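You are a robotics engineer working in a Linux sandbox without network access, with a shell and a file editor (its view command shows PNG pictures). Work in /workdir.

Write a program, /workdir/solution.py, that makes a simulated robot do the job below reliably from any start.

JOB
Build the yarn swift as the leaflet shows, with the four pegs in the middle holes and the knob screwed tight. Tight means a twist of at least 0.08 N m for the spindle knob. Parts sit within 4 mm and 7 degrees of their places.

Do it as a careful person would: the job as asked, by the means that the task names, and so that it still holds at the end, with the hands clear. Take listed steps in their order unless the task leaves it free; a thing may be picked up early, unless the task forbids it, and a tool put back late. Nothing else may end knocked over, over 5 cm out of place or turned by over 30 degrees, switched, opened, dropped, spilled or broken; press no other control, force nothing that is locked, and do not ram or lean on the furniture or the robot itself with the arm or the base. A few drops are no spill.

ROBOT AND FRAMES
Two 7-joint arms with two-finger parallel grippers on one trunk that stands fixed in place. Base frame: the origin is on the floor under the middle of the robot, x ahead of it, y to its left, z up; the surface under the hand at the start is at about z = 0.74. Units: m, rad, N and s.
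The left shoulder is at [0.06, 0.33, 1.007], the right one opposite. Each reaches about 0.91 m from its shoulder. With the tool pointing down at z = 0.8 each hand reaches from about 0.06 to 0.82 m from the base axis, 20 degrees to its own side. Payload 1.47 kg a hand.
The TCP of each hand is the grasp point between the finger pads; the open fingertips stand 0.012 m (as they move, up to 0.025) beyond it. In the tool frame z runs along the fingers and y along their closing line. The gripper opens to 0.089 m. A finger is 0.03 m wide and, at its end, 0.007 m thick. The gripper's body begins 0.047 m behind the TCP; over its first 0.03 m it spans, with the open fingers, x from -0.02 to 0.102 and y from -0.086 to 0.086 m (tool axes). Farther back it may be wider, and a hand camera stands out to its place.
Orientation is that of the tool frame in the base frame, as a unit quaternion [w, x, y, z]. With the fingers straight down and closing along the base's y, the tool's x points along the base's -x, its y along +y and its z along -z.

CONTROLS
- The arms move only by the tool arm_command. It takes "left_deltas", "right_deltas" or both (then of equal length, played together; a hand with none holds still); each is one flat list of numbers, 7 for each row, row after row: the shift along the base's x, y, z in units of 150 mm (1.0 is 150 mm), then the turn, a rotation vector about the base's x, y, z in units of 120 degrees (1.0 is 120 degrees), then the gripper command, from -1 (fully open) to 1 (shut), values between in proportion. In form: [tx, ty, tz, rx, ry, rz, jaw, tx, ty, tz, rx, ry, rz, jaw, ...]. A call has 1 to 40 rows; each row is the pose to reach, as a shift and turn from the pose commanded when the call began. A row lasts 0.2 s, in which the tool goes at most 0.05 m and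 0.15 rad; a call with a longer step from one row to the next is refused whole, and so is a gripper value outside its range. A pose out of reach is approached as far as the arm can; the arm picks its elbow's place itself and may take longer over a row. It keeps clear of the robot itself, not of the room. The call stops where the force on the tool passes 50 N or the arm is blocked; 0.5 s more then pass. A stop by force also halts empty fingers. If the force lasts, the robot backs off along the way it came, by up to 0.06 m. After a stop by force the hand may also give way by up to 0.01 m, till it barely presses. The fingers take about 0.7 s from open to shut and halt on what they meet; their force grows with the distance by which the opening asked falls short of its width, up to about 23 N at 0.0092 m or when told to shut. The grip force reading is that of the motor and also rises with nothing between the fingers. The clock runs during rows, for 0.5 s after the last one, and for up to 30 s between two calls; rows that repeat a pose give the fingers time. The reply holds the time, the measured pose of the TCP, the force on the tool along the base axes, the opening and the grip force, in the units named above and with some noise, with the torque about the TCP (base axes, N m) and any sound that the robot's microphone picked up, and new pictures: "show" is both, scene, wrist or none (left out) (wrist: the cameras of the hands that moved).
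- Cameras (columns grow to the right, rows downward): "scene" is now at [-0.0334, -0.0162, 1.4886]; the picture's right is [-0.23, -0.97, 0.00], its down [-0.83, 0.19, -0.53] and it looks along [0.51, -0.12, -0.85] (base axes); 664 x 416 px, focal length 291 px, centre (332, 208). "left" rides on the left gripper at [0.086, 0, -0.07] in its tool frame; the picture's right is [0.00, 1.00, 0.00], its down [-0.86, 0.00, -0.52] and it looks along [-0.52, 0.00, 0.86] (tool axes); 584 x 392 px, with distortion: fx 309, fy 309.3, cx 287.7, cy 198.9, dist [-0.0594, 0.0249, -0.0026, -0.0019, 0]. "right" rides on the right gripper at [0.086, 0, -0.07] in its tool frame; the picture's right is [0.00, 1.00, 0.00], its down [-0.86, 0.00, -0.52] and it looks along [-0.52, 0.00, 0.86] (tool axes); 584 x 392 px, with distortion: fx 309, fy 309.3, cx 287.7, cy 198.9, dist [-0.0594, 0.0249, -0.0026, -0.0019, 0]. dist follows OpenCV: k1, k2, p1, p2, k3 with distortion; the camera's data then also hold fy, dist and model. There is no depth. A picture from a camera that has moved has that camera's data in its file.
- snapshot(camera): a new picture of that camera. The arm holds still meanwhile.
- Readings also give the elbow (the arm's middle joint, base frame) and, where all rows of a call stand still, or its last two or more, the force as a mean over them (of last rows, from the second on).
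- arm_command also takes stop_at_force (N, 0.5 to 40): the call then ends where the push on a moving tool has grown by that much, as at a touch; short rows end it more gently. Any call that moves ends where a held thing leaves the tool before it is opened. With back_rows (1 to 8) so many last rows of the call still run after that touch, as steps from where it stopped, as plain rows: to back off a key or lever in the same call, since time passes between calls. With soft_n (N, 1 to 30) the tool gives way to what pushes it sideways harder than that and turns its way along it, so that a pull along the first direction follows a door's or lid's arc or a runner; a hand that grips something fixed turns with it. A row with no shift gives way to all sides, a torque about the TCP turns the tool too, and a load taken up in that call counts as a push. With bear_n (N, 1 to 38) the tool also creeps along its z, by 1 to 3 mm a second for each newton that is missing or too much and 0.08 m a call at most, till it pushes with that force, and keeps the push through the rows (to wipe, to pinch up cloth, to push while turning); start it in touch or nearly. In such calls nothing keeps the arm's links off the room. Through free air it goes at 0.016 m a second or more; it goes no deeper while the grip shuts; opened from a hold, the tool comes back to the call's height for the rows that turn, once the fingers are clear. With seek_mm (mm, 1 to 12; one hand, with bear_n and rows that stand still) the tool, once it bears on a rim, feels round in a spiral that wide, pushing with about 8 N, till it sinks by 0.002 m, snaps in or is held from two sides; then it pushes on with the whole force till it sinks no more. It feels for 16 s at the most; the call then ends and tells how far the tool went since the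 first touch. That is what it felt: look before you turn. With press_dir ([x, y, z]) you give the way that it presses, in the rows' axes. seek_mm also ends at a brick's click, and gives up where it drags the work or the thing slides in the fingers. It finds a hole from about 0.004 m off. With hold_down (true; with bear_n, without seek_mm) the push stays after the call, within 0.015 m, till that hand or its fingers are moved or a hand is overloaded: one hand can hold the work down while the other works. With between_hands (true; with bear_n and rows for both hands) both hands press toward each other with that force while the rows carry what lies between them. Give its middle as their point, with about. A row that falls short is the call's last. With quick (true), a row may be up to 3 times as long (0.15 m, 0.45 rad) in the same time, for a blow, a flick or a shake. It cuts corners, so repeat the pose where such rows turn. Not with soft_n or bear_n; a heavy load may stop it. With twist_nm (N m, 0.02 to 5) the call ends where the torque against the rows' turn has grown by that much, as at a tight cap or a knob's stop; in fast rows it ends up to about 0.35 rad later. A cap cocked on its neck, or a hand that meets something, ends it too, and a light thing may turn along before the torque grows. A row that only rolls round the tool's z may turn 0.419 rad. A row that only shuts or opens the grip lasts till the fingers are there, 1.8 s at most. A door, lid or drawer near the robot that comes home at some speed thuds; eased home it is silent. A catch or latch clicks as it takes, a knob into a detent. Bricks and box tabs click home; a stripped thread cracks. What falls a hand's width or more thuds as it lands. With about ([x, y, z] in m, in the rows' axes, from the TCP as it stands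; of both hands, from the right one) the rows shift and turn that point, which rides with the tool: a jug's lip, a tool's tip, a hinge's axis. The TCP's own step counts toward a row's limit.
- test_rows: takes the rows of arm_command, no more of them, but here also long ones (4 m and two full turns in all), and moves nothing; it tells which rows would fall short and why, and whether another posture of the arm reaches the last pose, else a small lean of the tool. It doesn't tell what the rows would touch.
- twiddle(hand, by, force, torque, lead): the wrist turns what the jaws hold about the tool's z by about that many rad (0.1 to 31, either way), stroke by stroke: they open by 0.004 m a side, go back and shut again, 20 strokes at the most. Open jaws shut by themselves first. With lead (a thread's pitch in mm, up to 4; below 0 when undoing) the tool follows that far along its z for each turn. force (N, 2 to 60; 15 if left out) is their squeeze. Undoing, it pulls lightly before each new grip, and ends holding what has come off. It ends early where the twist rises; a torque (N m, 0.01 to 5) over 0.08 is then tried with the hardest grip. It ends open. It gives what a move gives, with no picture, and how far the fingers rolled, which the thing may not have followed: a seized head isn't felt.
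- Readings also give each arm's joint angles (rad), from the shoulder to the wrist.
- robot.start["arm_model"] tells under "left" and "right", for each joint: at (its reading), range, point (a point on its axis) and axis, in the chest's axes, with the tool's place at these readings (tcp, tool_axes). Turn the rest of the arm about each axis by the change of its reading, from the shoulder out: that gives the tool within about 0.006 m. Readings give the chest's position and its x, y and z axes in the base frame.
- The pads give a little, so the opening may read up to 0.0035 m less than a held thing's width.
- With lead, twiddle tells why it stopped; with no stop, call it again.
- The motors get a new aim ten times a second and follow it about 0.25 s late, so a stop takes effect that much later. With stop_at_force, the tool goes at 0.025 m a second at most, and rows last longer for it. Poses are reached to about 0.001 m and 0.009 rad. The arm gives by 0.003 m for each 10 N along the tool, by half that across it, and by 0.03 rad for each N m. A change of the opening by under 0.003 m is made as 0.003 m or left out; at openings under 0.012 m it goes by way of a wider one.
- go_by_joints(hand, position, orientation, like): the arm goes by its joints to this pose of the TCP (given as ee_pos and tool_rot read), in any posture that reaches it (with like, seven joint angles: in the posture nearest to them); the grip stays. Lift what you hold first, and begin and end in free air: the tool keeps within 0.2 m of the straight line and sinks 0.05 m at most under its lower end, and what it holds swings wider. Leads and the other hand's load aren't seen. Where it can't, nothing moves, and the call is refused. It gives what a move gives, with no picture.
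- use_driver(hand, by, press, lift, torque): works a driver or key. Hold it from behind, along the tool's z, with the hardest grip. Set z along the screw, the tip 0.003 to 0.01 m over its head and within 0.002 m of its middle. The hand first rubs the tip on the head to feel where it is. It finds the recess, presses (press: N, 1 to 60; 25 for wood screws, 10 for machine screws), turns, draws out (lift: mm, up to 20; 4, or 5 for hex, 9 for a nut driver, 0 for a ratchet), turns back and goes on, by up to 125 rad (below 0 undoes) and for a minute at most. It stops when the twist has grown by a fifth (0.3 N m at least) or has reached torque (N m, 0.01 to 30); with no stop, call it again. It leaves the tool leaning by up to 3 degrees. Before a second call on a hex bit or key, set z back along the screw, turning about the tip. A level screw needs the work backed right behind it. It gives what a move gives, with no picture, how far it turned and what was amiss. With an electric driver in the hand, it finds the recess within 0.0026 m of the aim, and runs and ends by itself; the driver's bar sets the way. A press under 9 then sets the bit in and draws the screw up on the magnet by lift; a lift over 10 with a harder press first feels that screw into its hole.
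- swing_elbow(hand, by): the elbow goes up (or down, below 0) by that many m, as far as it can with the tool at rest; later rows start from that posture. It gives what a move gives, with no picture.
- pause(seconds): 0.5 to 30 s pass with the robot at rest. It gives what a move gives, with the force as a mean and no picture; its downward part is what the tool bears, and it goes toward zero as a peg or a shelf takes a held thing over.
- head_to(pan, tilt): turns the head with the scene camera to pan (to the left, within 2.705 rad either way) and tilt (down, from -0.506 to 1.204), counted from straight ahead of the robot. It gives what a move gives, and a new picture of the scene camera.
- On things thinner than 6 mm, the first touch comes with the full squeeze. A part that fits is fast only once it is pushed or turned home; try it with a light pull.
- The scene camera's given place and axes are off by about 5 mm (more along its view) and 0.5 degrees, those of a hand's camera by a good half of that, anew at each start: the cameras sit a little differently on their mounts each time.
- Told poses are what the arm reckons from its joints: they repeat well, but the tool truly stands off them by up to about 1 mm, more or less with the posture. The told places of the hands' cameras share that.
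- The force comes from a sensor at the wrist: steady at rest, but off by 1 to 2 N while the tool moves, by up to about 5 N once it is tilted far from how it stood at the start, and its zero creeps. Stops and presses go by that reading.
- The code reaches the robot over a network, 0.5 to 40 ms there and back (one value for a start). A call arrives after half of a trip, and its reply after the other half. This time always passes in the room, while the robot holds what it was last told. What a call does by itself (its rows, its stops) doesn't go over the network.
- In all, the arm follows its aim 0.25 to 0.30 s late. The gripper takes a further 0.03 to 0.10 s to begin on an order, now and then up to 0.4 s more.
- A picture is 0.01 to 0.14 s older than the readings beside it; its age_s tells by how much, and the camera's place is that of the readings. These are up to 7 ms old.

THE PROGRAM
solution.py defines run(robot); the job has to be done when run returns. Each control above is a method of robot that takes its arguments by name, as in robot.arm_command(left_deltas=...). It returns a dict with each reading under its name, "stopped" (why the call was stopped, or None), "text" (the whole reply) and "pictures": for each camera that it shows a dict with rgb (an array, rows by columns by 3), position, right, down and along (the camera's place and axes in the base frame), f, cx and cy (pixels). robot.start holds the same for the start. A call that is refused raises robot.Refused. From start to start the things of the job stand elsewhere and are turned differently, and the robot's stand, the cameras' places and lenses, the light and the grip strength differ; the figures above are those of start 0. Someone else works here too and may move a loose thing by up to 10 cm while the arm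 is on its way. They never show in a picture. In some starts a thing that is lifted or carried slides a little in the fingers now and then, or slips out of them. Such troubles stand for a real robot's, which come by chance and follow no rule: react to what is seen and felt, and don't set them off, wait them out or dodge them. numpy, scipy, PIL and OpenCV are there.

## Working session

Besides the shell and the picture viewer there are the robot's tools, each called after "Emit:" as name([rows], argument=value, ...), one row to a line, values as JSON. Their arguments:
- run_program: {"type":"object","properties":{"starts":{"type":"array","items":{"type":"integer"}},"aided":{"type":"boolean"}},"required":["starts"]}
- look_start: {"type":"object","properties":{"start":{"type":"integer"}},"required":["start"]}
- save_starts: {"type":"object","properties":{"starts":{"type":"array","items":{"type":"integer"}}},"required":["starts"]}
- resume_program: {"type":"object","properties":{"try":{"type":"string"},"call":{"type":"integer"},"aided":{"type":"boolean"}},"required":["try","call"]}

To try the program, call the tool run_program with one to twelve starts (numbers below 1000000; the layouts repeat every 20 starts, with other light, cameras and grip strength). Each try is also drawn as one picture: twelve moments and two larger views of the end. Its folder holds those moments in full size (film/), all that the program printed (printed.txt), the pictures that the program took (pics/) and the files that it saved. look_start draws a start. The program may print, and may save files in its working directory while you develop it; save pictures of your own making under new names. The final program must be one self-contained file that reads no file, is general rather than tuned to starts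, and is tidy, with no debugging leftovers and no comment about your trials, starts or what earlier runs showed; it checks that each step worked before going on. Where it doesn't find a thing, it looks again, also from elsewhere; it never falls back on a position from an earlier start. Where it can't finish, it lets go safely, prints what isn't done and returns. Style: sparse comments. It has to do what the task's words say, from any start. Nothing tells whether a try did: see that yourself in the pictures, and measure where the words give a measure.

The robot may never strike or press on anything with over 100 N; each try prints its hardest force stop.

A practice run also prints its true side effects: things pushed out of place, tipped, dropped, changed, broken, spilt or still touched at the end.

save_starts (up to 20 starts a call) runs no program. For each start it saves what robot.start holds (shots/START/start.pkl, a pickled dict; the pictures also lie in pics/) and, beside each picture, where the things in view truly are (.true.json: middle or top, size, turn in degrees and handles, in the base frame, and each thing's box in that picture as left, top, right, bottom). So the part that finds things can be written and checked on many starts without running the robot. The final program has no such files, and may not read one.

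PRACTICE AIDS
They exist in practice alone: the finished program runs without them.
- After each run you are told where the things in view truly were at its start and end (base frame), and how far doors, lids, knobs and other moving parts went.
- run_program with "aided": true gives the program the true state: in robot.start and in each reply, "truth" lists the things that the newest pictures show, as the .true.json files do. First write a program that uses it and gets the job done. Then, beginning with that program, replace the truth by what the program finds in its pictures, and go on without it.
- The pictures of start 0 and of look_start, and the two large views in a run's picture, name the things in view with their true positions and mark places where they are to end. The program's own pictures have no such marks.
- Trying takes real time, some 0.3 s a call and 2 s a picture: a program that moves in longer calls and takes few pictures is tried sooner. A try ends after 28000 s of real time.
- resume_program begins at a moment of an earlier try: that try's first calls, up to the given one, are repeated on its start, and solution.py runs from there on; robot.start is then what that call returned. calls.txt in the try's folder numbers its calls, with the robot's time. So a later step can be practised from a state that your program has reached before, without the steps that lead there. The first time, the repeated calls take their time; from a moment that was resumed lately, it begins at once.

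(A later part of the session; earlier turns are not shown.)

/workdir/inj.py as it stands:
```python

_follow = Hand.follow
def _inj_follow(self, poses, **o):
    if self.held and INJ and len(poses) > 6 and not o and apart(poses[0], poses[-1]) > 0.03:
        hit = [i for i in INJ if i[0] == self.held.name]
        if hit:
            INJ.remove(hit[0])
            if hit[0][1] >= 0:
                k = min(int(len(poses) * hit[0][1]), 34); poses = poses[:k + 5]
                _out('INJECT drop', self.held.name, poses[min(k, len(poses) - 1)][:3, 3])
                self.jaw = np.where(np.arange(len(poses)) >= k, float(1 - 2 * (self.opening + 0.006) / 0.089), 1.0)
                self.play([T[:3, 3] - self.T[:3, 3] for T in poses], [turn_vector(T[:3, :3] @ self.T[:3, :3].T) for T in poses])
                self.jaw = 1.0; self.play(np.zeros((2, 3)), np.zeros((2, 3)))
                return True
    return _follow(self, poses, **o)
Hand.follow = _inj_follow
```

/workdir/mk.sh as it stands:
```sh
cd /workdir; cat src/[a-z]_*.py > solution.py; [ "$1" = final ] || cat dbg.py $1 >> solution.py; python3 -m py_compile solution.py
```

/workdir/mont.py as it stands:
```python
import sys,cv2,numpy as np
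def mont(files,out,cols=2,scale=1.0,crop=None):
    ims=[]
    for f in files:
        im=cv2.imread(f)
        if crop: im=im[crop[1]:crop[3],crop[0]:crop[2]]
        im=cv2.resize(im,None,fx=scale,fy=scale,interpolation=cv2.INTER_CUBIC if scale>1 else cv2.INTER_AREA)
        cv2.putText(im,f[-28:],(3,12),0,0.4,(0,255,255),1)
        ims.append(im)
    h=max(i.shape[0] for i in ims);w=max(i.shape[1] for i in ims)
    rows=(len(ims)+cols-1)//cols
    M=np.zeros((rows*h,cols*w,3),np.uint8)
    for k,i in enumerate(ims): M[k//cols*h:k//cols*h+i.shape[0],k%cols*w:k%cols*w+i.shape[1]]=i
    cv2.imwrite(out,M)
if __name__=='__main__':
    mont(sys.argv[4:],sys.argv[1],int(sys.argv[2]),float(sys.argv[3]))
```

```bash
cd /workdir && cat src/i_*.py
```

```text
# ---------------------------------------------------------------- the job

PITCH, PRESS, TIGHT, STROKE = 0.00125, 9.0, 0.08, 1.9


class Trouble(Exception):
    """A step didn't go as planned and has to be looked at anew."""


class Job:
    def __init__(self, robot):
        self.robot = robot
        self.hands = [Hand(robot, side) for side in ('left', 'right')]
        self.scene = Scene()
        self.planner = Planner(self.scene, self.hands)
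        self.head, self.sought = Mount(), []
        self.tight = self.checked = False

    # ------------------------------------------------------------ moving about

    def wake(self):
        """Draws both hands back from the start, before anything is known of the table."""
        for hand in self.hands:
            back = np.array([0.34, hand.sign * max(0.36, abs(hand.T[1, 3]) - 0.15), 1.05]) - hand.T[:3, 3]
            count = int(np.linalg.norm(back) / 0.04) + 1
            hand.follow([shifted(hand.T, back * k / count) for k in range(1, count + 1)])
            hand.straighten(hand.rest)

    def travel(self, hand, target):
        """Up, across and down to the target, with the other hand out of the way."""
        if target is not hand.rest:
            self.park(self.hands[hand is self.hands[0]])
        gap, stops = self.planner.route(hand, target)
        if gap < 0.003 and target is not hand.rest:
            raise Trouble(f'no free way for the {hand.side} arm')
        poses = hand.line(hand.T, stops[0], 0.025) if stops[0][2, 3] > hand.T[2, 3] + 0.001 else []
        for a, b in zip(stops, stops[1:]):
            poses += poses[-1:] + hand.line(a, b, 0.035)
        if stops[-1][2, 3] > target[2, 3] + 0.001:
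            poses += poses[-1:] + hand.line(stops[-1], target, 0.02)
        stopped = hand.follow(poses + poses[-1:])
        self.check_hold(hand)
        if stopped or np.abs(hand.T - target).max() > 0.04 or np.linalg.norm(hand.T[:3, 3] - target[:3, 3]) > 0.008:
            if not stopped and target is not hand.rest:
                hand.missed.append(target)
            raise Trouble(f"the {hand.side} arm didn't get there")

    def park(self, hand):
        if apart(hand.T, hand.rest) > 0.02:
            self.travel(hand, hand.rest)
        if not hand.held and hand.twisted():
            hand.straighten(hand.rest)

    # ------------------------------------------------------------ looking

    def overview(self):
        for hand in self.hands if self.scene.room else ():
            self.park(hand)
        return View(self.robot.head_to(pan=0.0, tilt=1.0)['pictures']['scene'], self.head)

    def map_room(self):
        """Maps the free space anew, with the head camera set true by the parts whose places are known."""
        view, bodies = self.overview(), self.scene.bodies()
        fit([view], [Group(bodies, np.zeros(6))], reaches=(5, 4, 3, 2, 2), with_mount=True)
        log('head', self.head.T[:3, 3] * 1000, np.degrees(turn_vector(self.head.T[:3, :3])))
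        self.scene.room, self.head.sure = Room(view, bodies), True

    def look_at(self, place, hands=None, yaw=None, height=0.19):
        found = self.planner.viewpoint(hands or self.hands, place, yaw, height)
        if not found:
            raise Trouble('no hand can look there')
        self.travel(*found)
        return found[0].look()

    def see(self, body):
        """Looks at a part that ought to lie on the table; tells whether it is where it was thought to be."""
        before, view = body.T, self.look_at(body.middle)
        if not self.scene.spot(view, body):
            self.scene.lose(body)
            raise Trouble(f'the {body.name} is not where it was')
        self.scene.glance(view, body)
        return apart(before, body.T) < 0.012

    def survey(self):
        self.wake()
        view = self.overview()
        self.scene.survey(view)
        self.scene.room = Room(view, self.scene.bodies())

    def calibrate(self, hand):
        """Fits the camera's true place on the hand from views of one bar from several sides."""
        scene = self.scene
        bars = [scene.parts[name] for name in BARS[1:] if scene.parts[name] not in scene.lost]
        if not bars:
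            return self.find(scene.parts['cross foot'])
        body = min(bars, key=lambda bar: abs(np.hypot(*(bar.T[:2, 3] - hand.shoulder[:2])) - 0.4) + 0.1 * (bar.name in FEET))
        views, places = [], []
        for wrist, height in ((-1.9, 0.19), (-0.3, 0.15), (1.5, 0.17)):
            views.append(self.look_at(body.T[:3, 3], [hand], hand.bearing(body.T) + np.pi + wrist, height))
            if not scene.spot(views[-1], body):
                scene.lose(body)
                raise Trouble(f'the {body.name} is not where it was')
            places.append(body.T[:3, 3])
        body.T = pose(np.mean(places, 0), body.T[:3, :3])
        fit(views, [Group([body], (0.004, 0.004, 0, 0, 0, 0.03))], scene.bodies(body), (20, 16, 12, 8, 6, 4, 2.5, 2, 2), True)
        scores = [agreement(view, [body], scene.bodies(body)) for view in views]
        log('cal', hand.mount.T[:3, 3] * 1000, np.degrees(turn_vector(hand.mount.T[:3, :3])), np.array(scores))
        if min(scores) < 0.65:
            hand.mount.T, body.T = np.eye(4), pose(places[-1], body.T[:3, :3])
            raise Trouble(f"the {hand.side} camera's views don't agree")
        hand.mount.sure = True
        for view in views:
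            scene.glance(view, body)

    def find(self, body):
        """Looks for a part: where it was last, where the head camera suspects it, round the swift, then all over."""
        scene = self.scene
        lead = scene.company(body)[0]
        self.sought.append(body)

        def looks():
            yield lead.middle, None
            leads = [place for _, place in scene.leads(Paint(self.overview(), lead.name, scene.bodies()))]
            yield from product(leads[:2], (None, np.pi / 2))
            for corner in np.arange(1, 8, 2) * np.pi / 4 if scene.built else ():
                T = scene.built[0].T @ flat(0, 0, 0, corner)
                yield apply(T, [-0.05, 0, 0]), yaw_of(T)
            yield from product(leads[2:6] + scene.room.tour(), (None, np.pi / 2))

        for place, yaw in looks():
            with suppress(Trouble):
                if self.examine(lead, place, yaw):
                    self.sought.remove(body)
                    return self.map_room()
        scene.lose(lead)
        raise Trouble(f"the {lead.name} can't be found")

    def examine(self, body, place, yaw):
        """Looks for a lost part round a place; a loose one has to show from a second side too."""
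        scene, views = self.scene, []
        for height in (0.24, 0.19 if body.name in BARS else 0.15):
            views.append(self.look_at(place, yaw=yaw, height=height))
            scene.lose(body)
            scene.glance(views[-1])
            if scene.built and body not in scene.built and views[-1].inside(views[-1].project(scene.built[0].middle), 60):
                scene.spot_swift(views[-1])
            if not scene.seek(views, body, place):
                return False
            if not scene.is_loose(body) or not views[-1].mount.sure:
                break
            hand = next(hand for hand in self.hands if hand.view is views[-1])
            place, yaw = body.middle, yaw_of(hand.T) - np.copysign(1.4, hand.wrist(hand.T))
        return True

    # ------------------------------------------------------------ handling

    def check_hold(self, hand):
        body = hand.held
        if body and hand.opening < GRIPS[body.name][0] - 0.006:
            hand.held = None
            self.scene.lose(body)
            raise Trouble(f'the {body.name} slipped out of the fingers')

    def reach_for(self, hand, body, hold):
        """Sets the open fingers round a part, looking on the way; False if it has to be planned anew."""
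        scene = self.scene
        hand.grip(GRIPS[body.name][0] + JAW_PLAY)
        grasp = body.T @ inverse(hold)
        heights = [z for z in (0.16, 0.12, 0.09) if hand.slack(shifted(grasp, UP * z)) > 0.005]
        for height in heights[:1] + [0.05]:
            planned = body.T
            self.travel(hand, shifted(grasp, UP * height))
            view = hand.look()
            if not scene.spot(view, body):
                if height < 0.1 and heights:
                    return False
                scene.lose(body)
                raise Trouble(f'the {body.name} is not where it was')
            if height > 0.1:
                scene.glance(view, *scene.company(body))
            if apart(planned, body.T) > 0.006 or np.abs(planned - body.T).max() > 0.08:
                return False
            grasp = body.T @ inverse(hold)
        if self.planner.rate(hand, [grasp], body)[0] == np.inf:
            return False
        hand.move(at_height(grasp, hand.T[2, 3]), shifted(grasp, UP * 0.035), step=0.015, rest=0)
        if hand.move(grasp, step=0.004, stop_at_force=4):
            scene.lose(body)
            raise Trouble(f'the fingers met something at the {body.name}')
        return bool(scene.track(hand.look(), scene.company(body), (0.001, 0.001, 0.0005, 0.002, 0.002, 0.01), least=0.5))

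    def pick(self, body, goals):
        """Takes a part up so that it can be put at one of the goals."""
        scene = self.scene
        for _ in range(5):
            plan = self.planner.transfer(body, goals, scene.built)
            if not plan:
                raise Trouble(f'no way to take the {body.name}')
            hand = plan.hand
            log('plan', body.name, plan.cost, hand.side, plan.grasp[:3, 3], yaw_of(plan.grasp), lean_of(plan.grasp))
            if hand.twisted():
                self.park(hand)
            if self.reach_for(hand, body, plan.hold):
                break
        else:
            scene.lose(body)
            raise Trouble(f"can't get at the {body.name}")
        hand.grip(0)
        if abs(hand.opening - GRIPS[body.name][0] + 0.001) > 0.004:
            scene.lose(body)
            raise Trouble(f"the fingers didn't shut on the {body.name}")
        hand.held, hand.hold = body, inverse(hand.T) @ body.T
        hand.hold[1, 3] = plan.hold[1, 3]
        hand.taken = inverse(hand.view.told) @ hand.T @ hand.hold
        if body in scene.racked:
            scene.racked.remove(body)
        hand.move(shifted(hand.T, UP * 0.025), step=0.005)
        self.check_hold(hand)
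        scene.spot_load(hand.look(), hand)
        return plan

    def release(self, hand):
        """Opens the fingers a little and draws them up."""
        body, hand.held = hand.held, None
        if hand.jaw == 1:
            hand.grip((GRIPS[body.name][0] if body else hand.opening) + JAW_PLAY)
        hand.move(shifted(hand.T, UP * 0.035), step=0.007, rest=0)

    def set_down(self, hand, goal):
        """Puts the held part on the table."""
        self.travel(hand, shifted(goal @ inverse(hand.hold), UP * 0.03))
        self.scene.spot_load(hand.look(), hand)
        target = goal @ inverse(hand.hold)
        hand.move(at_height(target, hand.T[2, 3]), shifted(target, UP * 0.02), step=0.006, rest=0)
        hand.move(shifted(target, -UP * 0.005), step=0.002, rest=0, stop_at_force=3)
        self.check_hold(hand)
        self.release(hand)

    def move_over(self, body, goals):
        """Takes a loose part to another place on the table."""
        plan = self.pick(body, goals)
        self.set_down(plan.hand, plan.place)
        self.see(body)

    def choose(self, bodies):
        """The first of the parts that can be taken to its goal; None if something was moved to make way for one."""
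        scene = self.scene
        for body in bodies:
            if self.planner.hindrance(body) < 20:
                return body
            other, goal = self.planner.way_clearing(body)
            log('make way', other and other.name, goal if goal is None else goal[:3, 3])
            if other in scene.built:
                self.steer(scene.built, [pose((goal - other.T)[:3, 3] * t) for t in np.arange(1, 17) / 16])
                return scene.lose(body)
            if other:
                return self.move_over(other, [goal])
        scene.lose(bodies[0])
        raise Trouble(f'no way to take the {bodies[0].name}')

    def steer(self, moved, motions):
        """Takes the swift by a bar and moves it, or only its arms, level through these motions."""
        cost, hand, bar, hold = self.planner.handle(moved, motions[-1])
        if np.isinf(cost) or not self.reach_for(hand, bar, hold):
            raise Trouble("can't get hold of the swift")
        hand.grip(0)
        start = hand.T
        hand.follow([motion @ start for motion in motions], stop_at_force=8)
        carry(moved, on_table(hand.T) @ inverse(on_table(start)))
        self.release(hand)

    def line_up(self, hand, goal, support, height):
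        """Brings the held part to a height over its seat, seeing both in one picture; gives the tool's pose at the seat."""
        scene = self.scene
        for _ in range(5):
            view = hand.look()
            self.check_hold(hand)
            if not scene.spot_load(view, hand):
                raise Trouble(f"the {hand.held.name} can't be made out between the fingers")
            if not scene.spot(view, support):
                self.travel(hand, at_height(hand.T, max(hand.T[2, 3], TABLE + 0.2)))
                if not scene.spot(hand.look(), support):
                    scene.lose(support)
                    raise Trouble(f'the {support.name} is not where it was')
            target = goal() @ inverse(hand.hold)
            miss = hand.held.T[:3, 3] - goal()[:3, 3] - UP * height
            log('miss', miss * 1000, np.degrees(turn_vector(hand.held.T[:3, :3] @ goal()[:3, :3].T)))
            if np.hypot(*miss[:2]) > 0.008:
                if not self.planner.is_free(hand.held, goal(), scene.company(support)):
                    raise Trouble(f'there is no room for the {hand.held.name}')
                self.travel(hand, shifted(target, UP * (height + 0.03)))
                continue
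            hand.move(at_height(target, hand.T[2, 3]), shifted(target, UP * height), step=0.006)
            if np.abs(miss).max() < 0.0015 and np.abs(hand.held.T - shifted(goal(), UP * height)).max() < 0.02:
                break
        return target

    def lower(self, hand, goal, support, height):
        """Lowers the held part from a height onto its seat, or the knob onto the thread."""
        name = hand.held.name
        self.travel(hand, shifted(goal() @ inverse(hand.hold), UP * (height + 0.025)))
        # the camera tells least well how far ahead a peg's tip is, so later tries feel that way
        for nudge in (0, 0, 0.003, -0.003) if name == 'peg' else (0, 0, 0):
            target = self.line_up(hand, goal, support, height)
            target = shifted(target, flat(0, 0, 0, yaw_of(target))[:3, 0] * nudge)
            for k in range(2 if name == 'peg' else 3):
                if k:
                    hand.circle(at_height(target, hand.T[2, 3]))
                hand.move(at_height(target, hand.T[2, 3]), shifted(target, -UP * (0.001 if name == 'peg' else 0.003)),
                          step=0.0015, rest=0, stop_at_force=3)
                self.check_hold(hand)
                left = hand.T[2, 3] - target[2, 3]
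                log('lowered', left * 1000, hand.force, bool(hand.reply['stopped']))
                if left < 0.002 + THREAD * (name == 'knob'):
                    return
            height = height if name == 'peg' else left + 0.004
            hand.move(shifted(hand.T, UP * (height - left)), step=0.003)
        raise Trouble(f"the {name} doesn't go home")

    def confirm(self, hand, body, goal):
        """Looks whether a part that was let go sits where it belongs, and counts it as built."""
        scene = self.scene
        for turned in (0.0, 1.2):
            view = self.look_at(body.T[:3, 3], [hand], yaw_of(hand.T) + turned, 0.21 if body.name == 'peg' else 0.18)
            before = goal()
            if scene.spot_swift(view):
                body.T = goal() @ inverse(before) @ body.T
                if scene.seated(view, body, goal()):
                    if body.name not in BARS:
                        body.T = at_height(goal(), body.T[2, 3]) if body.name == 'knob' else goal()
                    scene.built.append(body)
                    scene.glance(view)
                    return
        scene.lose(body)
        raise Trouble(f"the {body.name} doesn't sit right")

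    # ------------------------------------------------------------ the steps

    def lay_foot(self):
        foot = self.scene.parts['spindle foot']
        for body, goal in self.planner.preparations():
            self.move_over(body, [goal])
        if self.see(foot):
            self.scene.built.append(foot)

    def mount(self, name):
        """Threads a part onto the spindle."""
        scene, body = self.scene, self.scene.parts[name]
        if not self.choose([body]):
            return
        if not body.upright:
            return self.move_over(body, self.planner.goals(body))
        plan = self.pick(body, [scene.seat(name)])
        hand, spin = plan.hand, inverse(scene.seat(name)) @ plan.place
        height = SPINDLE + 0.004 - SEATS[name][0] - {'cross foot': FOOT[2] / 2, 'upper arm': ARM[2] / 2}.get(name, 0)
        self.lower(hand, lambda: scene.seat(name) @ spin, scene.built[0], height)
        if name == 'knob':
            self.stroke(hand)
        self.release(hand)
        self.confirm(hand, body, lambda: scene.seat(name) @ spin)

    def stroke(self, hand):
        """Turns the knob as far as the wrist goes; the push keeps the feet from turning along. Tells whether it got stiff."""
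        return hand.roll(max(hand.wrist(hand.T) + STROKE, 0.3), bear_n=PRESS, twist_nm=0.07)

    def tighten(self, hand, zero):
        """Turns on in small steps and gives the highest twist that the knob bore."""
        best = 0.0
        for k in range(10):
            hand.roll(0.05, 0.025, bear_n=PRESS + 3 * (k > 5), hold_down=True)
            best = max(best, hand.twist() - zero)
            log('twist', best, hand.force, hand.T[:3, 3] * 1000)
            if best > 1.55 * TIGHT or k > 2 and best < 0.5 * TIGHT:
                break
        return best

    def screw(self):
        scene, knob = self.scene, self.scene.parts['knob']
        hold = holds(knob)[0][1]

        def grasp(hand, wrist):
            place = at_height(scene.seat('knob'), knob.T[2, 3])
            return flat(*place[:3, 3], hand.bearing(place) + np.pi + wrist) @ inverse(hold)

        hand = min(self.hands, key=lambda hand: self.planner.rate(hand, [grasp(hand, w) for w in np.linspace(-STROKE, STROKE, 9)], knob).max()
                   + apart(hand.T, knob.T))
        hand.grip(GRIPS['knob'][0] + JAW_PLAY)
        self.travel(hand, shifted(grasp(hand, STROKE), UP * 0.04))
        for _ in range(22):
            view = hand.look()
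            if not scene.spot_swift(view):
                scene.lose(knob)
                raise Trouble('the swift is not where it was')
            if not scene.track(view, [knob], (0.0004, 0.0004, 0.001, 0.001, 0.001, 0), least=0.5):
                scene.built.remove(knob)
                scene.lose(knob)
                raise Trouble('the knob is not on the spindle')
            target = grasp(hand, STROKE)
            log('knob', (knob.T[:3, 3] - scene.seat('knob')[:3, 3]) * 1000, np.degrees(yaw_of(scene.built[0].T)), apart(target, hand.T) * 1000)
            if apart(target, hand.T) > 0.006:
                self.travel(hand, shifted(target, UP * 0.04))
                continue
            if hand.move(at_height(target, hand.T[2, 3]), target, step=0.004, stop_at_force=4):
                raise Trouble('the fingers met something at the knob')
            zero = hand.twist()
            hand.grip(0)
            twist = self.tighten(hand, zero) if self.stroke(hand) else 0.0
            knob.T = at_height(knob.T, max(knob.T[2, 3] - PITCH * STROKE / np.pi, scene.seat('knob')[2, 3]))
            hand.jaw = -0.05
            hand.move(shifted(hand.T, UP * 0.006), rest=2)
            if twist > 1.2 * TIGHT:
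                self.release(hand)
                scene.built.remove(knob)
                self.confirm(hand, knob, lambda: scene.seat('knob'))
                if knob.T[2, 3] > scene.seat('knob')[2, 3] + 0.003:
                    raise Trouble('the knob is stiff before it is home')
                self.tight = True
                return
            hand.move(shifted(grasp(hand, STROKE), UP * 0.002))
        raise Trouble("the knob doesn't get tight")

    def plant(self):
        """Sets one more peg into a middle hole."""
        scene = self.scene
        vacant = scene.vacant()
        pegs = sorted((peg for peg in scene.pegs if peg not in [*scene.built, *scene.lost]), key=lambda peg: (peg in scene.racked, peg.T[0, 3]))
        if not (peg := self.choose(pegs)):
            return
        plan = self.pick(peg, scene.seats(peg))
        hand, hole = plan.hand, vacant[plan.goal]
        spin = inverse(scene.holes()[hole]) @ plan.place
        self.lower(hand, lambda: scene.holes()[hole] @ spin, scene.built[0], TENON + 0.017)
        self.release(hand)
        self.confirm(hand, peg, lambda: scene.holes()[hole] @ spin)

    def inspect(self):
        """Looks the whole swift over from two sides; whatever is amiss becomes a step to do again."""
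        scene = self.scene
        centre = scene.built[0].T
        doubtful = [body for body in scene.built if body.name in ('peg', 'knob')]
        for k in range(3):
            view = self.look_at(centre[:3, 3], yaw=yaw_of(nearest_turn(centre, flat(0, 0, 0, np.pi), np.pi / 2)) + (0.3, -1.2, 1.2)[k], height=0.24)
            if not scene.spot_swift(view):
                scene.lose(scene.built[0])
                raise Trouble('the swift is not where it was')
            for body in list(doubtful):
                seat = body.T
                if scene.seated(view, body, seat):
                    doubtful.remove(body)
                body.T = seat
            if k and not doubtful:
                break
        for body in doubtful:
            scene.built.remove(body)
            scene.lose(body)
            self.tight &= body.name != 'knob'
        miss = np.mean([wrap(yaw_of(scene.parts[arm].T) - yaw_of(scene.parts[foot].T), np.pi) for arm, foot in zip(ARMS, FEET)])
        log('inspect', len(doubtful), np.degrees(miss))
        if abs(miss) > 0.05:
            self.steer([body for body in scene.built if body.name in (*ARMS, 'peg')],
                       [scene.built[0].T @ flat(0, 0, 0, -miss * t) @ inverse(scene.built[0].T) for t in np.arange(1, 13) / 12])
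        else:
            self.checked = not doubtful

    def steps(self):
        """What is left to do, in order, as (words, action)."""
        scene = self.scene
        if not scene.room:
            yield 'look over the table', self.survey
        for hand in self.hands:
            if not hand.mount.sure:
                yield f'check the {hand.side} camera', lambda: self.calibrate(hand)
        for body in scene.lost:
            if body.name == 'peg' and body in self.sought and scene.is_loose(body) and scene.racked:
                continue
            yield f'find the {body.name}', lambda: self.find(body)
        if not self.head.sure:
            yield 'map the free space', self.map_room
        if not scene.built:
            yield 'lay the spindle foot', self.lay_foot
        for name in list(SEATS)[1:]:
            if scene.parts[name] not in scene.built:
                yield f'put the {name} on', lambda: self.mount(name)
        if not self.tight:
            yield 'screw the knob tight', self.screw
        for peg in scene.pegs:
            if peg not in scene.built:
                yield 'set a peg', self.plant
        if not self.checked:
            yield 'check the swift', self.inspect

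    def let_go(self):
        """Puts down whatever is held and takes the fingers clear."""
        for hand in self.hands:
            if hand.held and (clearing := self.planner.unloading(hand)) is not None:
                with suppress(Trouble):
                    self.set_down(hand, clearing)
            if body := hand.held:
                if lean_of(hand.T) < 0.35:
                    hand.move(at_height(hand.T, TABLE + 0.02), step=0.003, rest=0, stop_at_force=3)
                self.scene.lose(body)
            if hand.T[2, 3] < TABLE + 0.15 or hand.jaw == 1:
                self.release(hand)

    def attempt(self, words, action):
        log('step', words)
        try:
            action()
        except Exception as trouble:
            log('trouble', trouble)
            print(f'{words}: {trouble}')
            return False
        return True

    def build(self):
        tries = Counter()
        while (step := next(self.steps(), None)) and max(tries.values(), default=0) < 8:
            tries[step[0], len(self.scene.built)] += 1
            if not self.attempt(*step):
                self.attempt('let go', self.let_go)
        for hand in self.hands:
            self.attempt(f'take the {hand.side} hand away', lambda: self.park(hand))
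        left = dict.fromkeys(words for words, _ in self.steps())
        print('Not done: ' + '; '.join(left) if left else 'The yarn swift is built.')


def run(robot):
    Job(robot).build()
```

```bash
cd /workdir && head -1 x3.py && cat lg.sh && cat sp.py && ls runs && (echo "_RESUME=('015_start8', 283); INJ=[('peg',0.6),('peg',-1),('peg',0.3),('peg',-1),('peg',0.85),('peg',-1),('peg',0.5)]"; cat inj.py) > x3.py && sh mk.sh x3.py
```

```text
_RESUME=('015_start8', 283); INJ=[('peg',0.6),('peg',-1),('peg',0.1),('peg',-1),('peg',0.45),('peg',0.6),('peg',-1),('peg',0.7)]
grep -v "track.* 0\.[789]\|track.* 1.00\| hold .* 0\.[789][0-9]* \[\| miss \| knob \[\| twist \| site \| head \[" runs/$1/log.txt | cut -c1-170
import sys
from offjob import *
from mont import mont
run=sys.argv[1]; cs=[int(c) for c in sys.argv[2:]]
mont([pic_path(run,c)+'.png' for c in cs],'v/a.png',3,0.9)
002_start0
003_start5
004_start9
005_start9
006_start9
007_start9
008_start9
009_start9
010_start9
011_start0
011_start1
012_start0
012_start1
012_start2
012_start3
013_start10
013_start11
013_start13
013_start15
013_start17
013_start19
013_start4
013_start6
013_start7
013_start8
014_start8
015_start11
015_start17
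015_start19
015_start8
016_start19
017_start19
018_start19
019_start8
020_start8
021_start8
```

Emit:
resume_program(try="015_start8", call=283)

```text
start 8: the program ran to its end; ended at 1597 s after 467 calls; force stops 0; side effects: none; picture: runs/022_start8/film.png
truly, at the start (base frame, m): spindle foot middle [0.658, -0.136, 0.772], turned 130.0 degrees; cross foot middle [0.542, -0.291, 0.749], turned 2.0 degrees; spacer ring middle [0.459, -0.389, 0.75], turned -4.0 degrees; swift arm middle [0.609, 0.042, 0.748], turned -174.0 degrees; swift arm middle [0.58, 0.148, 0.748], turned 3.0 degrees; yarn peg middle [0.588, -0.409, 0.792], turned -61.0 degrees; yarn peg middle [0.615, -0.458, 0.792], turned -61.0 degrees; yarn peg middle [0.637, -0.382, 0.792], turned -61.0 degrees; yarn peg middle [0.664, -0.431, 0.792], turned -61.0 degrees; spindle knob middle [0.521, -0.441, 0.751], turned -139.0 degrees; pen blank middle [0.573, -0.527, 0.762], turned -90.0 degrees; pen blank middle [0.573, -0.583, 0.762], turned -90.0 degrees; pen rest middle [0.604, -0.555, 0.75], turned -90.0 degrees; peg holder middle [0.626, -0.42, 0.751], turned -61.0 degrees; end knob middle [0.504, -0.695, 0.747], turned -90.0 degrees; end knob middle [0.504, -0.755, 0.747], turned -90.0 degrees
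truly, at the end (base frame, m): spindle foot middle [0.598, -0.08, 0.772], turned -147.0 degrees; cross foot middle [0.598, -0.081, 0.749], turned -57.0 degrees; swift arm middle [0.598, -0.079, 0.786], turned -149.0 degrees; swift arm middle [0.598, -0.08, 0.786], turned -59.0 degrees; yarn peg middle [0.503, -0.136, 0.824], turned -109.0 degrees; yarn peg middle [0.655, -0.173, 0.824], turned -30.0 degrees; yarn peg middle [0.115, -0.146, 0.053], turned 153.0 degrees; yarn peg middle [0.541, 0.015, 0.824], turned -13.0 degrees; spindle knob middle [0.598, -0.08, 0.806], turned 20.0 degrees; pen blank middle [0.573, -0.527, 0.762], turned -90.0 degrees; end knob middle [0.504, -0.695, 0.747], turned -90.0 degrees; pen blank middle [0.573, -0.583, 0.762], turned -90.0 degrees; pen rest middle [0.604, -0.555, 0.75], turned -90.0 degrees; peg holder middle [0.626, -0.42, 0.751], turned -62.0 degrees
truly, parts that move: door lever turns from 0 (shut) to 40 (open) degrees: -0 at the start, -0 to -0 on the way, -0 at the end
#296 set a peg: the peg slipped out of the fingers
#356 set a peg: the peg slipped out of the fingers
#416 set a peg: the peg slipped out of the fingers
#461 set a peg: the peg is not where it was
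#514 set a peg: no way to take the peg
#523 set a peg: the peg is not where it was
#575 set a peg: no way to take the peg
#618 set a peg: the peg is not where it was
#634 set a peg: no way to take the peg
#651 set a peg: no way to take the peg
#675 set a peg: no way to take the peg
#750 set a peg: no way to take the peg
#750 Not done: find the peg; set a peg; check the swift
```

```bash
cd /workdir && sh lg.sh 022_start8 | head -330
```

```text
#283 0s step set a peg
#283 0s plan peg 0.005 right [ 0.59 -0.41  0.83] 2.852 0.001
INJECT drop peg [ 0.54 -0.15  0.9 ]
#296 PRINT set a peg: the peg slipped out of the fingers
#296 515s step let go
#298 518s step find the peg
#300 519s sought 1 1.549 [ 572.59 -250.44  743.95] [-0.16  0.99 -0.01]
#302 524s sought 2 1.599 [ 572.86 -246.56  748.27] [-0.16  0.99 -0.03]
#304 531s step set a peg
#304 531s make way spindle foot [ 0.6  -0.08  0.74]
#316 556s step find the peg
#318 558s sought 1 1.777 [ 571.93 -246.93  744.14] [-0.15  0.99  0.04]
#320 563s sought 2 1.68 [ 572.72 -245.83  749.05] [-0.17  0.98 -0.05]
#322 570s step set a peg
#322 570s plan peg 0.109 right [ 0.56 -0.2   0.77] -1.403 0.0
   [17] track peg 0.56 [ 572.6 -247.8  748.5] 99.4
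#339 601s lowered -0.714 [-3.3  1.9 -2.4] False
#343 607s seated peg [-1.22 -0.04 -2.5 ] 0.409 -0.077
#343 607s step set a peg
#343 607s plan peg 0.003 right [ 0.62 -0.46  0.83] 2.846 0.001
INJECT drop peg [ 0.62 -0.43  0.95]
#356 PRINT set a peg: the peg slipped out of the fingers
#356 625s step let go
#358 628s step find the peg
#360 628s sought 1 1.481 [ 614.18 -463.6   738.09] [-0.03 -0.03  1.  ]
#362 634s sought 2 0.0 [ 614.18 -463.6   740.  ] [-0. -0.  1.]
#366 646s sought 1 1.434 [ 690.17 -459.87  762.71] [-0.33 -0.82  0.47]
#368 651s sought 2 0.0 [ 690.17 -459.87  762.71] [-0.33 -0.82  0.47]
#370 658s sought 1 1.461 [ 690.28 -434.92  745.01] [-0.29 -0.83  0.48]
#372 664s sought 2 0.0 [ 690.28 -434.92  745.01] [-0.29 -0.83  0.48]
#374 669s sought 1 1.752 [ 612.71 -457.08  736.96] [-0.03  0.02  1.  ]
#376 675s sought 2 0.0 [ 612.71 -457.08  740.  ] [-0. -0.  1.]
#378 684s sought 1 1.638 [ 611.31 -448.88  732.12] [-0.  0.  1.]
#380 690s sought 2 1.708 [ 616.62 -458.88  746.82] [-0.01  0.    1.  ]
#380 690s seated peg [ 0.08 -0.02 -0.4 ] 0.392 -28.679
#382 699s step set a peg
#382 699s plan peg 0.002 right [ 0.62 -0.46  0.83] 2.88 0.01
#399 726s lowered -1.77 [0.1 0.3 0.1] False
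#403 730s seated peg [-1.16  0.23 -3.32] 0.609 0.063
#403 730s step set a peg
#403 730s plan peg 0.008 right [ 0.64 -0.38  0.83] 2.852 0.002
INJECT drop peg [ 0.55 -0.02  0.92]
   !! 416 arm_command ['heard: thud, thud']
#416 PRINT set a peg: the peg slipped out of the fingers
#416 748s step let go
#418 751s step find the peg
#420 752s sought 1 1.237 [ 568.38 -351.78  781.85] [ 0.93 -0.09 -0.35]
#422 758s sought 2 0.0 [ 568.38 -351.78  781.85] [ 0.93 -0.09 -0.35]
#426 769s sought 1 1.433 [ 691.1  -461.46  764.57] [-0.38 -0.81  0.44]
#428 775s sought 2 0.0 [ 691.1  -461.46  764.57] [-0.38 -0.81  0.44]
#430 783s sought 1 1.498 [ 690.21 -453.83  758.54] [-0.32 -0.82  0.47]
#432 788s sought 2 0.0 [ 690.21 -453.83  758.54] [-0.32 -0.82  0.47]
#434 794s sought 1 1.318 [ 662.71 -463.25  869.31] [-0.74 -0.23 -0.63]
#436 799s sought 2 0.0 [ 662.71 -463.25  869.31] [-0.74 -0.23 -0.63]
#438 804s sought 1 0.0 [ 662.71 -463.25  869.31] [-0.74 -0.23 -0.63]
   [63] track holder+1 0.00 [ 627.8 -421.7  740. ] 28.7
   [64] track holder+1 0.00 [ 627.8 -421.7  740. ] 28.7
#441 810s sought 1 0.0 [ 662.71 -463.25  869.31] [-0.74 -0.23 -0.63]
#443 814s sought 1 1.356 [ 557.4  -400.19  755.94] [0.46 0.79 0.41]
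#445 819s sought 2 0.0 [ 557.4  -400.19  755.94] [0.46 0.79 0.41]
#448 829s sought 1 0.0 [ 557.4  -400.19  755.94] [0.46 0.79 0.41]
#450 833s sought 1 1.299 [ 570.69 -400.22  753.94] [ 0.89  0.44 -0.1 ]
#452 837s sought 2 0.0 [ 570.69 -400.22  753.94] [ 0.89  0.44 -0.1 ]
#454 843s sought 1 1.114 [ 567.09 -601.24  739.69] [0.91 0.07 0.42]
#456 849s sought 2 0.811 [ 568.85 -513.08  746.96] [ 0.94 -0.03  0.35]
#458 856s step set a peg
#458 856s plan peg 1.028 right [ 0.63 -0.52  0.79] 3.111 0.377
   [73] track peg 0.47 [ 570.6 -513.6  749.3] -1.1
   [74] track peg 0.30 [ 565.5 -513.6  747. ] -1.1
#461 PRINT set a peg: the peg is not where it was
#461 860s step let go
#461 860s step find the peg
#463 863s sought 1 1.566 [ 572.04 -513.01  750.82] [ 0.89 -0.05  0.46]
#465 867s sought 2 0.0 [ 572.04 -513.01  750.82] [ 0.89 -0.05  0.46]
#469 878s sought 1 1.346 [ 682.8  -532.84  811.35] [ 0.04  0.83 -0.55]
#471 884s sought 2 0.0 [ 682.8  -532.84  811.35] [ 0.04  0.83 -0.55]
#473 890s sought 1 1.391 [ 682.01 -549.24  822.49] [ 0.04  0.83 -0.55]
#475 895s sought 2 0.0 [ 682.01 -549.24  822.49] [ 0.04  0.83 -0.55]
#477 900s sought 1 1.356 [ 661.45 -466.15  865.08] [-0.74 -0.22 -0.64]
   [79] track holder+1 0.68 [ 627.7 -420.9  739.5] 28.6
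#479 905s sought 2 0.0 [ 661.45 -466.15  865.08] [-0.74 -0.22 -0.64]
#481 910s sought 1 0.0 [ 661.45 -466.15  865.08] [-0.74 -0.22 -0.64]
#484 916s sought 1 1.358 [ 585.11 -438.62  800.25] [0.05 0.94 0.35]
#486 921s sought 2 0.0 [ 585.11 -438.62  800.25] [0.05 0.94 0.35]
#489 930s sought 1 1.396 [ 557.38 -399.92  756.65] [0.47 0.79 0.4 ]
#491 935s sought 2 1.185 [ 571.03 -405.42  744.42] [0.85 0.52 0.06]
#491 935s seated peg [-14.51  12.55  -3.37] 86.267 2.737
#493 942s step set a peg
#493 942s make way None None
#493 942s plan peg 0.006 right [ 0.67 -0.43  0.83] 2.854 0.001
   [90] track peg 0.00 [ 576.6 -402.1  744.8] 31.2
   [91] track peg 0.00 [ 571.  -405.4  744.4] 31.3
#510 969s lowered -1.024 [0.4 0.  0.3] False
#514 973s seated peg [-0.41  0.58 -2.8 ] 0.497 -0.21
#514 973s step set a peg
#514 973s make way None None
#514 PRINT set a peg: no way to take the peg
#514 973s step let go
#514 973s step find the peg
#516 977s sought 1 1.187 [ 620.06 -486.59  809.25] [0.17 0.37 0.91]
#518 982s sought 2 0.555 [ 565.35 -509.04  737.17] [ 0.94 -0.08  0.34]
#520 990s step set a peg
#520 990s plan peg 3.243 right [ 0.63 -0.51  0.78] 3.06 0.364
   [103] track peg 0.50 [ 563.5 -513.6  734.7] -1.1
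   [104] track peg 0.43 [ 565.1 -510.6  737.1] -3.4
#523 PRINT set a peg: the peg is not where it was
#523 994s step let go
#523 994s step find the peg
#525 996s sought 1 1.609 [ 569.11 -512.54  744.37] [ 0.9  -0.04  0.43]
#527 1001s sought 2 0.0 [ 569.11 -512.54  744.37] [ 0.9  -0.04  0.43]
#531 1011s sought 1 1.47 [ 570.96 -512.92  748.43] [ 0.88 -0.05  0.47]
#533 1016s sought 2 0.0 [ 570.96 -512.92  748.43] [ 0.88 -0.05  0.47]
#535 1024s sought 1 1.295 [ 639.22 -524.91  785.18] [-0.79  0.19 -0.58]
#537 1029s sought 2 0.0 [ 639.22 -524.91  785.18] [-0.79  0.19 -0.58]
#539 1036s sought 1 1.32 [ 662.87 -463.79  866.53] [-0.73 -0.23 -0.64]
#541 1040s sought 2 0.0 [ 662.87 -463.79  866.53] [-0.73 -0.23 -0.64]
#543 1046s sought 1 0.0 [ 662.87 -463.79  866.53] [-0.73 -0.23 -0.64]
#546 1053s sought 1 0.0 [ 662.87 -463.79  866.53] [-0.73 -0.23 -0.64]
#548 1056s sought 1 1.459 [ 555.41 -376.68  773.49] [ 0.93  0.36 -0.09]
#550 1061s sought 2 0.0 [ 555.41 -376.68  773.49] [ 0.93  0.36 -0.09]
#553 1069s sought 1 0.0 [ 555.41 -376.68  773.49] [ 0.93  0.36 -0.09]
#555 1073s sought 1 1.232 [ 571.42 -398.53  755.78] [ 0.89  0.45 -0.08]
#557 1077s sought 2 0.0 [ 571.42 -398.53  755.78] [ 0.89  0.45 -0.08]
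#559 1082s sought 1 1.401 [ 682.05 -534.23  812.92] [ 0.04  0.83 -0.56]
#561 1087s sought 2 0.0 [ 682.05 -534.23  812.92] [ 0.04  0.83 -0.56]
#563 1093s sought 1 1.448 [ 687.84 -457.54  760.32] [-0.15 -0.82  0.55]
#565 1098s sought 2 0.0 [ 687.84 -457.54  760.32] [-0.15 -0.82  0.55]
#567 1102s sought 1 1.194 [ 565.21 -510.49  733.47] [ 0.91 -0.07  0.4 ]
#569 1107s sought 2 0.0 [ 565.21 -510.49  733.47] [ 0.91 -0.07  0.4 ]
#571 1111s sought 1 0.84 [ 573.85 -608.53  799.89] [ 0.77  0.07 -0.63]
#573 1116s sought 2 1.154 [ 610.7  -479.55  747.47] [ 0.89  0.46 -0.  ]
#575 1123s step set a peg
#575 1123s make way None None
#575 PRINT set a peg: no way to take the peg
#575 1123s step let go
#575 1123s step find the peg
#577 1130s sought 1 0.871 [ 598.31 -510.98  793.41] [0.82 0.04 0.58]
#579 1135s sought 2 0.0 [ 598.31 -510.98  793.41] [0.82 0.04 0.58]
#584 1149s sought 1 1.346 [ 662.34 -463.92  866.24] [-0.73 -0.23 -0.64]
#586 1153s sought 2 0.0 [ 662.34 -463.92  866.24] [-0.73 -0.23 -0.64]
#588 1158s sought 1 0.0 [ 662.34 -463.92  866.24] [-0.73 -0.23 -0.64]
#590 1162s sought 1 1.482 [ 685.8  -462.28  763.25] [-0.08 -0.82  0.57]
#592 1166s sought 2 0.0 [ 685.8  -462.28  763.25] [-0.08 -0.82  0.57]
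#594 1172s sought 1 1.372 [ 687.48 -444.6   751.29] [-0.08 -0.82  0.57]
#596 1177s sought 2 0.0 [ 687.48 -444.6   751.29] [-0.08 -0.82  0.57]
#598 1183s sought 1 0.0 [ 687.48 -444.6   751.29] [-0.08 -0.82  0.57]
#600 1187s sought 1 1.468 [ 643.09 -364.39  748.12] [-0.88 -0.47 -0.02]
#602 1191s sought 2 0.0 [ 643.1  -364.39  748.1 ] [-0.88 -0.47 -0.02]
#605 1199s sought 1 0.0 [ 643.1  -364.39  748.1 ] [-0.88 -0.47 -0.02]
#607 1203s sought 1 1.24 [ 588.51 -378.58  772.35] [0.81 0.56 0.17]
#609 1207s sought 2 0.0 [ 588.51 -378.58  772.35] [0.81 0.56 0.17]
#611 1212s sought 1 0.998 [ 567.02 -601.81  738.21] [0.91 0.07 0.42]
#613 1217s sought 2 0.82 [ 567.68 -513.17  742.53] [ 0.91 -0.03  0.42]
#615 1225s step set a peg
#615 1225s plan peg 3.025 right [ 0.63 -0.51  0.79] 3.113 0.446
   [144] track peg 0.49 [ 569.2 -513.7  745.3] -1.2
   [145] track peg 0.50 [ 567.8 -513.7  742.4] -1.1
#618 PRINT set a peg: the peg is not where it was
#618 1230s step let go
#618 1230s step find the peg
#620 1232s sought 1 1.636 [ 571.75 -512.76  750.02] [ 0.89 -0.05  0.46]
#622 1237s sought 2 0.0 [ 571.75 -512.76  750.02] [ 0.89 -0.05  0.46]
#626 1247s sought 1 1.409 [ 651.57 -518.67  797.56] [-0.87  0.05 -0.48]
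#628 1252s sought 2 0.0 [ 651.57 -518.67  797.56] [-0.87  0.05 -0.48]
#630 1259s sought 1 1.266 [ 644.15 -512.48  741.78] [-0.78 -0.17  0.61]
#632 1263s sought 2 1.165 [ 650.91 -515.98  771.26] [-0.94  0.07 -0.35]
#634 1271s step set a peg
#634 1271s make way None None
#634 PRINT set a peg: no way to take the peg
#634 1271s step let go
#634 1271s step find the peg
#636 1283s sought 1 1.492 [ 651.36 -518.05  786.17] [-0.9   0.07 -0.43]
#638 1288s sought 2 0.0 [ 651.36 -518.05  786.17] [-0.9   0.07 -0.43]
#643 1302s sought 1 1.514 [ 651.76 -518.23  796.67] [-0.88  0.05 -0.47]
#645 1307s sought 2 0.0 [ 651.76 -518.23  796.67] [-0.88  0.05 -0.47]
#647 1314s sought 1 1.176 [ 574.09 -529.64  795.87] [ 0.77  0.22 -0.59]
#649 1320s sought 2 1.1 [ 559.38 -510.49  729.65] [ 0.93 -0.05  0.37]
#651 1327s step set a peg
#651 1327s make way None None
#651 PRINT set a peg: no way to take the peg
#651 1327s step let go
#651 1327s step find the peg
#653 1338s sought 1 1.663 [ 567.09 -511.66  738.96] [ 0.91 -0.05  0.41]
#655 1342s sought 2 0.0 [ 567.09 -511.66  738.96] [ 0.91 -0.05  0.41]
#659 1353s sought 1 1.325 [ 682.33 -525.78  806.04] [ 0.04  0.83 -0.55]
#661 1359s sought 2 0.0 [ 682.33 -525.78  806.04] [ 0.04  0.83 -0.55]
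#663 1366s sought 1 1.312 [ 683.13 -510.62  796.  ] [ 0.04  0.83 -0.55]
#665 1372s sought 2 0.0 [ 683.13 -510.62  796.  ] [ 0.04  0.83 -0.55]
#667 1378s sought 1 1.528 [ 651.15 -518.72  794.77] [-0.87  0.07 -0.48]
#669 1383s sought 2 0.0 [ 651.15 -518.72  794.77] [-0.87  0.07 -0.48]
#671 1390s sought 1 1.17 [ 574.12 -529.53  796.06] [ 0.77  0.22 -0.6 ]
#673 1395s sought 2 1.134 [ 559.68 -510.66  729.7 ] [ 0.92 -0.05  0.38]
#675 1402s step set a peg
#675 1402s make way None None
#675 PRINT set a peg: no way to take the peg
#675 1402s step let go
#675 1402s step find the peg
#677 1412s sought 1 1.615 [ 567.18 -511.5   739.53] [ 0.91 -0.05  0.42]
#679 1416s sought 2 0.0 [ 567.18 -511.5   739.53] [ 0.91 -0.05  0.42]
#683 1427s sought 1 1.415 [ 679.03 -580.51  845.03] [ 0.07  0.83 -0.55]
#685 1433s sought 2 0.0 [ 679.03 -580.51  845.03] [ 0.07  0.83 -0.55]
#687 1440s sought 1 1.372 [ 682.16 -504.75  791.76] [ 0.04  0.83 -0.55]
#689 1445s sought 2 0.0 [ 682.16 -504.75  791.76] [ 0.04  0.83 -0.55]
#691 1451s sought 1 1.282 [ 661.2  -467.17  864.97] [-0.74 -0.22 -0.64]
#693 1456s sought 2 0.0 [ 661.2  -467.17  864.97] [-0.74 -0.22 -0.64]
#695 1460s sought 1 0.0 [ 661.2  -467.17  864.97] [-0.74 -0.22 -0.64]
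#698 1467s sought 1 0.0 [ 661.2  -467.17  864.97] [-0.74 -0.22 -0.64]
#700 1471s sought 1 1.471 [ 555.3  -377.5   773.42] [ 0.93  0.36 -0.09]
#702 1476s sought 2 0.0 [ 555.3  -377.5   773.42] [ 0.93  0.36 -0.09]
#705 1486s sought 1 0.0 [ 555.3  -377.5   773.42] [ 0.93  0.36 -0.09]
#707 1489s sought 1 1.397 [ 652.85 -358.96  748.84] [-0.9  -0.44  0.04]
#709 1494s sought 2 0.0 [ 652.88 -358.94  748.1 ] [-0.9  -0.44 -0.02]
#711 1499s sought 1 1.329 [ 650.23 -523.18  788.43] [-0.88  0.13 -0.46]
#713 1505s sought 2 0.0 [ 650.23 -523.18  788.43] [-0.88  0.13 -0.46]
#715 1513s sought 1 1.079 [ 606.93 -494.59  766.61] [ 0.84  0.51 -0.21]
#717 1518s sought 2 0.0 [ 606.93 -494.59  766.61] [ 0.84  0.51 -0.21]
#719 1524s sought 1 1.361 [ 677.08 -515.65  805.31] [-0.79  0.25 -0.56]
#721 1530s sought 2 0.0 [ 677.08 -515.65  805.31] [-0.79  0.25 -0.56]
#723 1537s sought 1 1.481 [ 574.32 -582.9   751.19] [-0.06 -0.8   0.6 ]
#725 1542s sought 2 0.0 [ 574.32 -582.9   751.19] [-0.06 -0.8   0.6 ]
#728 1553s sought 1 0.0 [ 574.32 -582.9   751.19] [-0.06 -0.8   0.6 ]
#730 1556s sought 1 0.0 [ 574.32 -582.9   751.19] [-0.06 -0.8   0.6 ]
#732 1560s sought 1 0.0 [ 574.32 -582.9   751.19] [-0.06 -0.8   0.6 ]
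#734 1564s sought 1 0.0 [ 574.32 -582.9   751.19] [-0.06 -0.8   0.6 ]
#736 1566s sought 1 0.0 [ 574.32 -582.9   751.19] [-0.06 -0.8   0.6 ]
#738 1570s sought 1 0.0 [ 574.32 -582.9   751.19] [-0.06 -0.8   0.6 ]
#740 1573s sought 1 0.0 [ 574.32 -582.9   751.19] [-0.06 -0.8   0.6 ]
#742 1576s sought 1 0.0 [ 574.32 -582.9   751.19] [-0.06 -0.8   0.6 ]
#745 1583s sought 1 1.424 [ 596.41 -431.75  821.11] [-0.27 -0.7  -0.66]
#747 1588s sought 2 1.162 [ 656.47 -512.96  748.01] [-1.    0.02 -0.03]
#750 1596s step set a peg
#750 1596s make way None None
#750 PRINT set a peg: no way to take the peg
#750 1596s step let go
#750 1596s step take the left hand away
#750 1596s step take the right hand away
#750 PRINT Not done: find the peg; set a peg; check the swift
wall 1908 s, cpu 320 s
```

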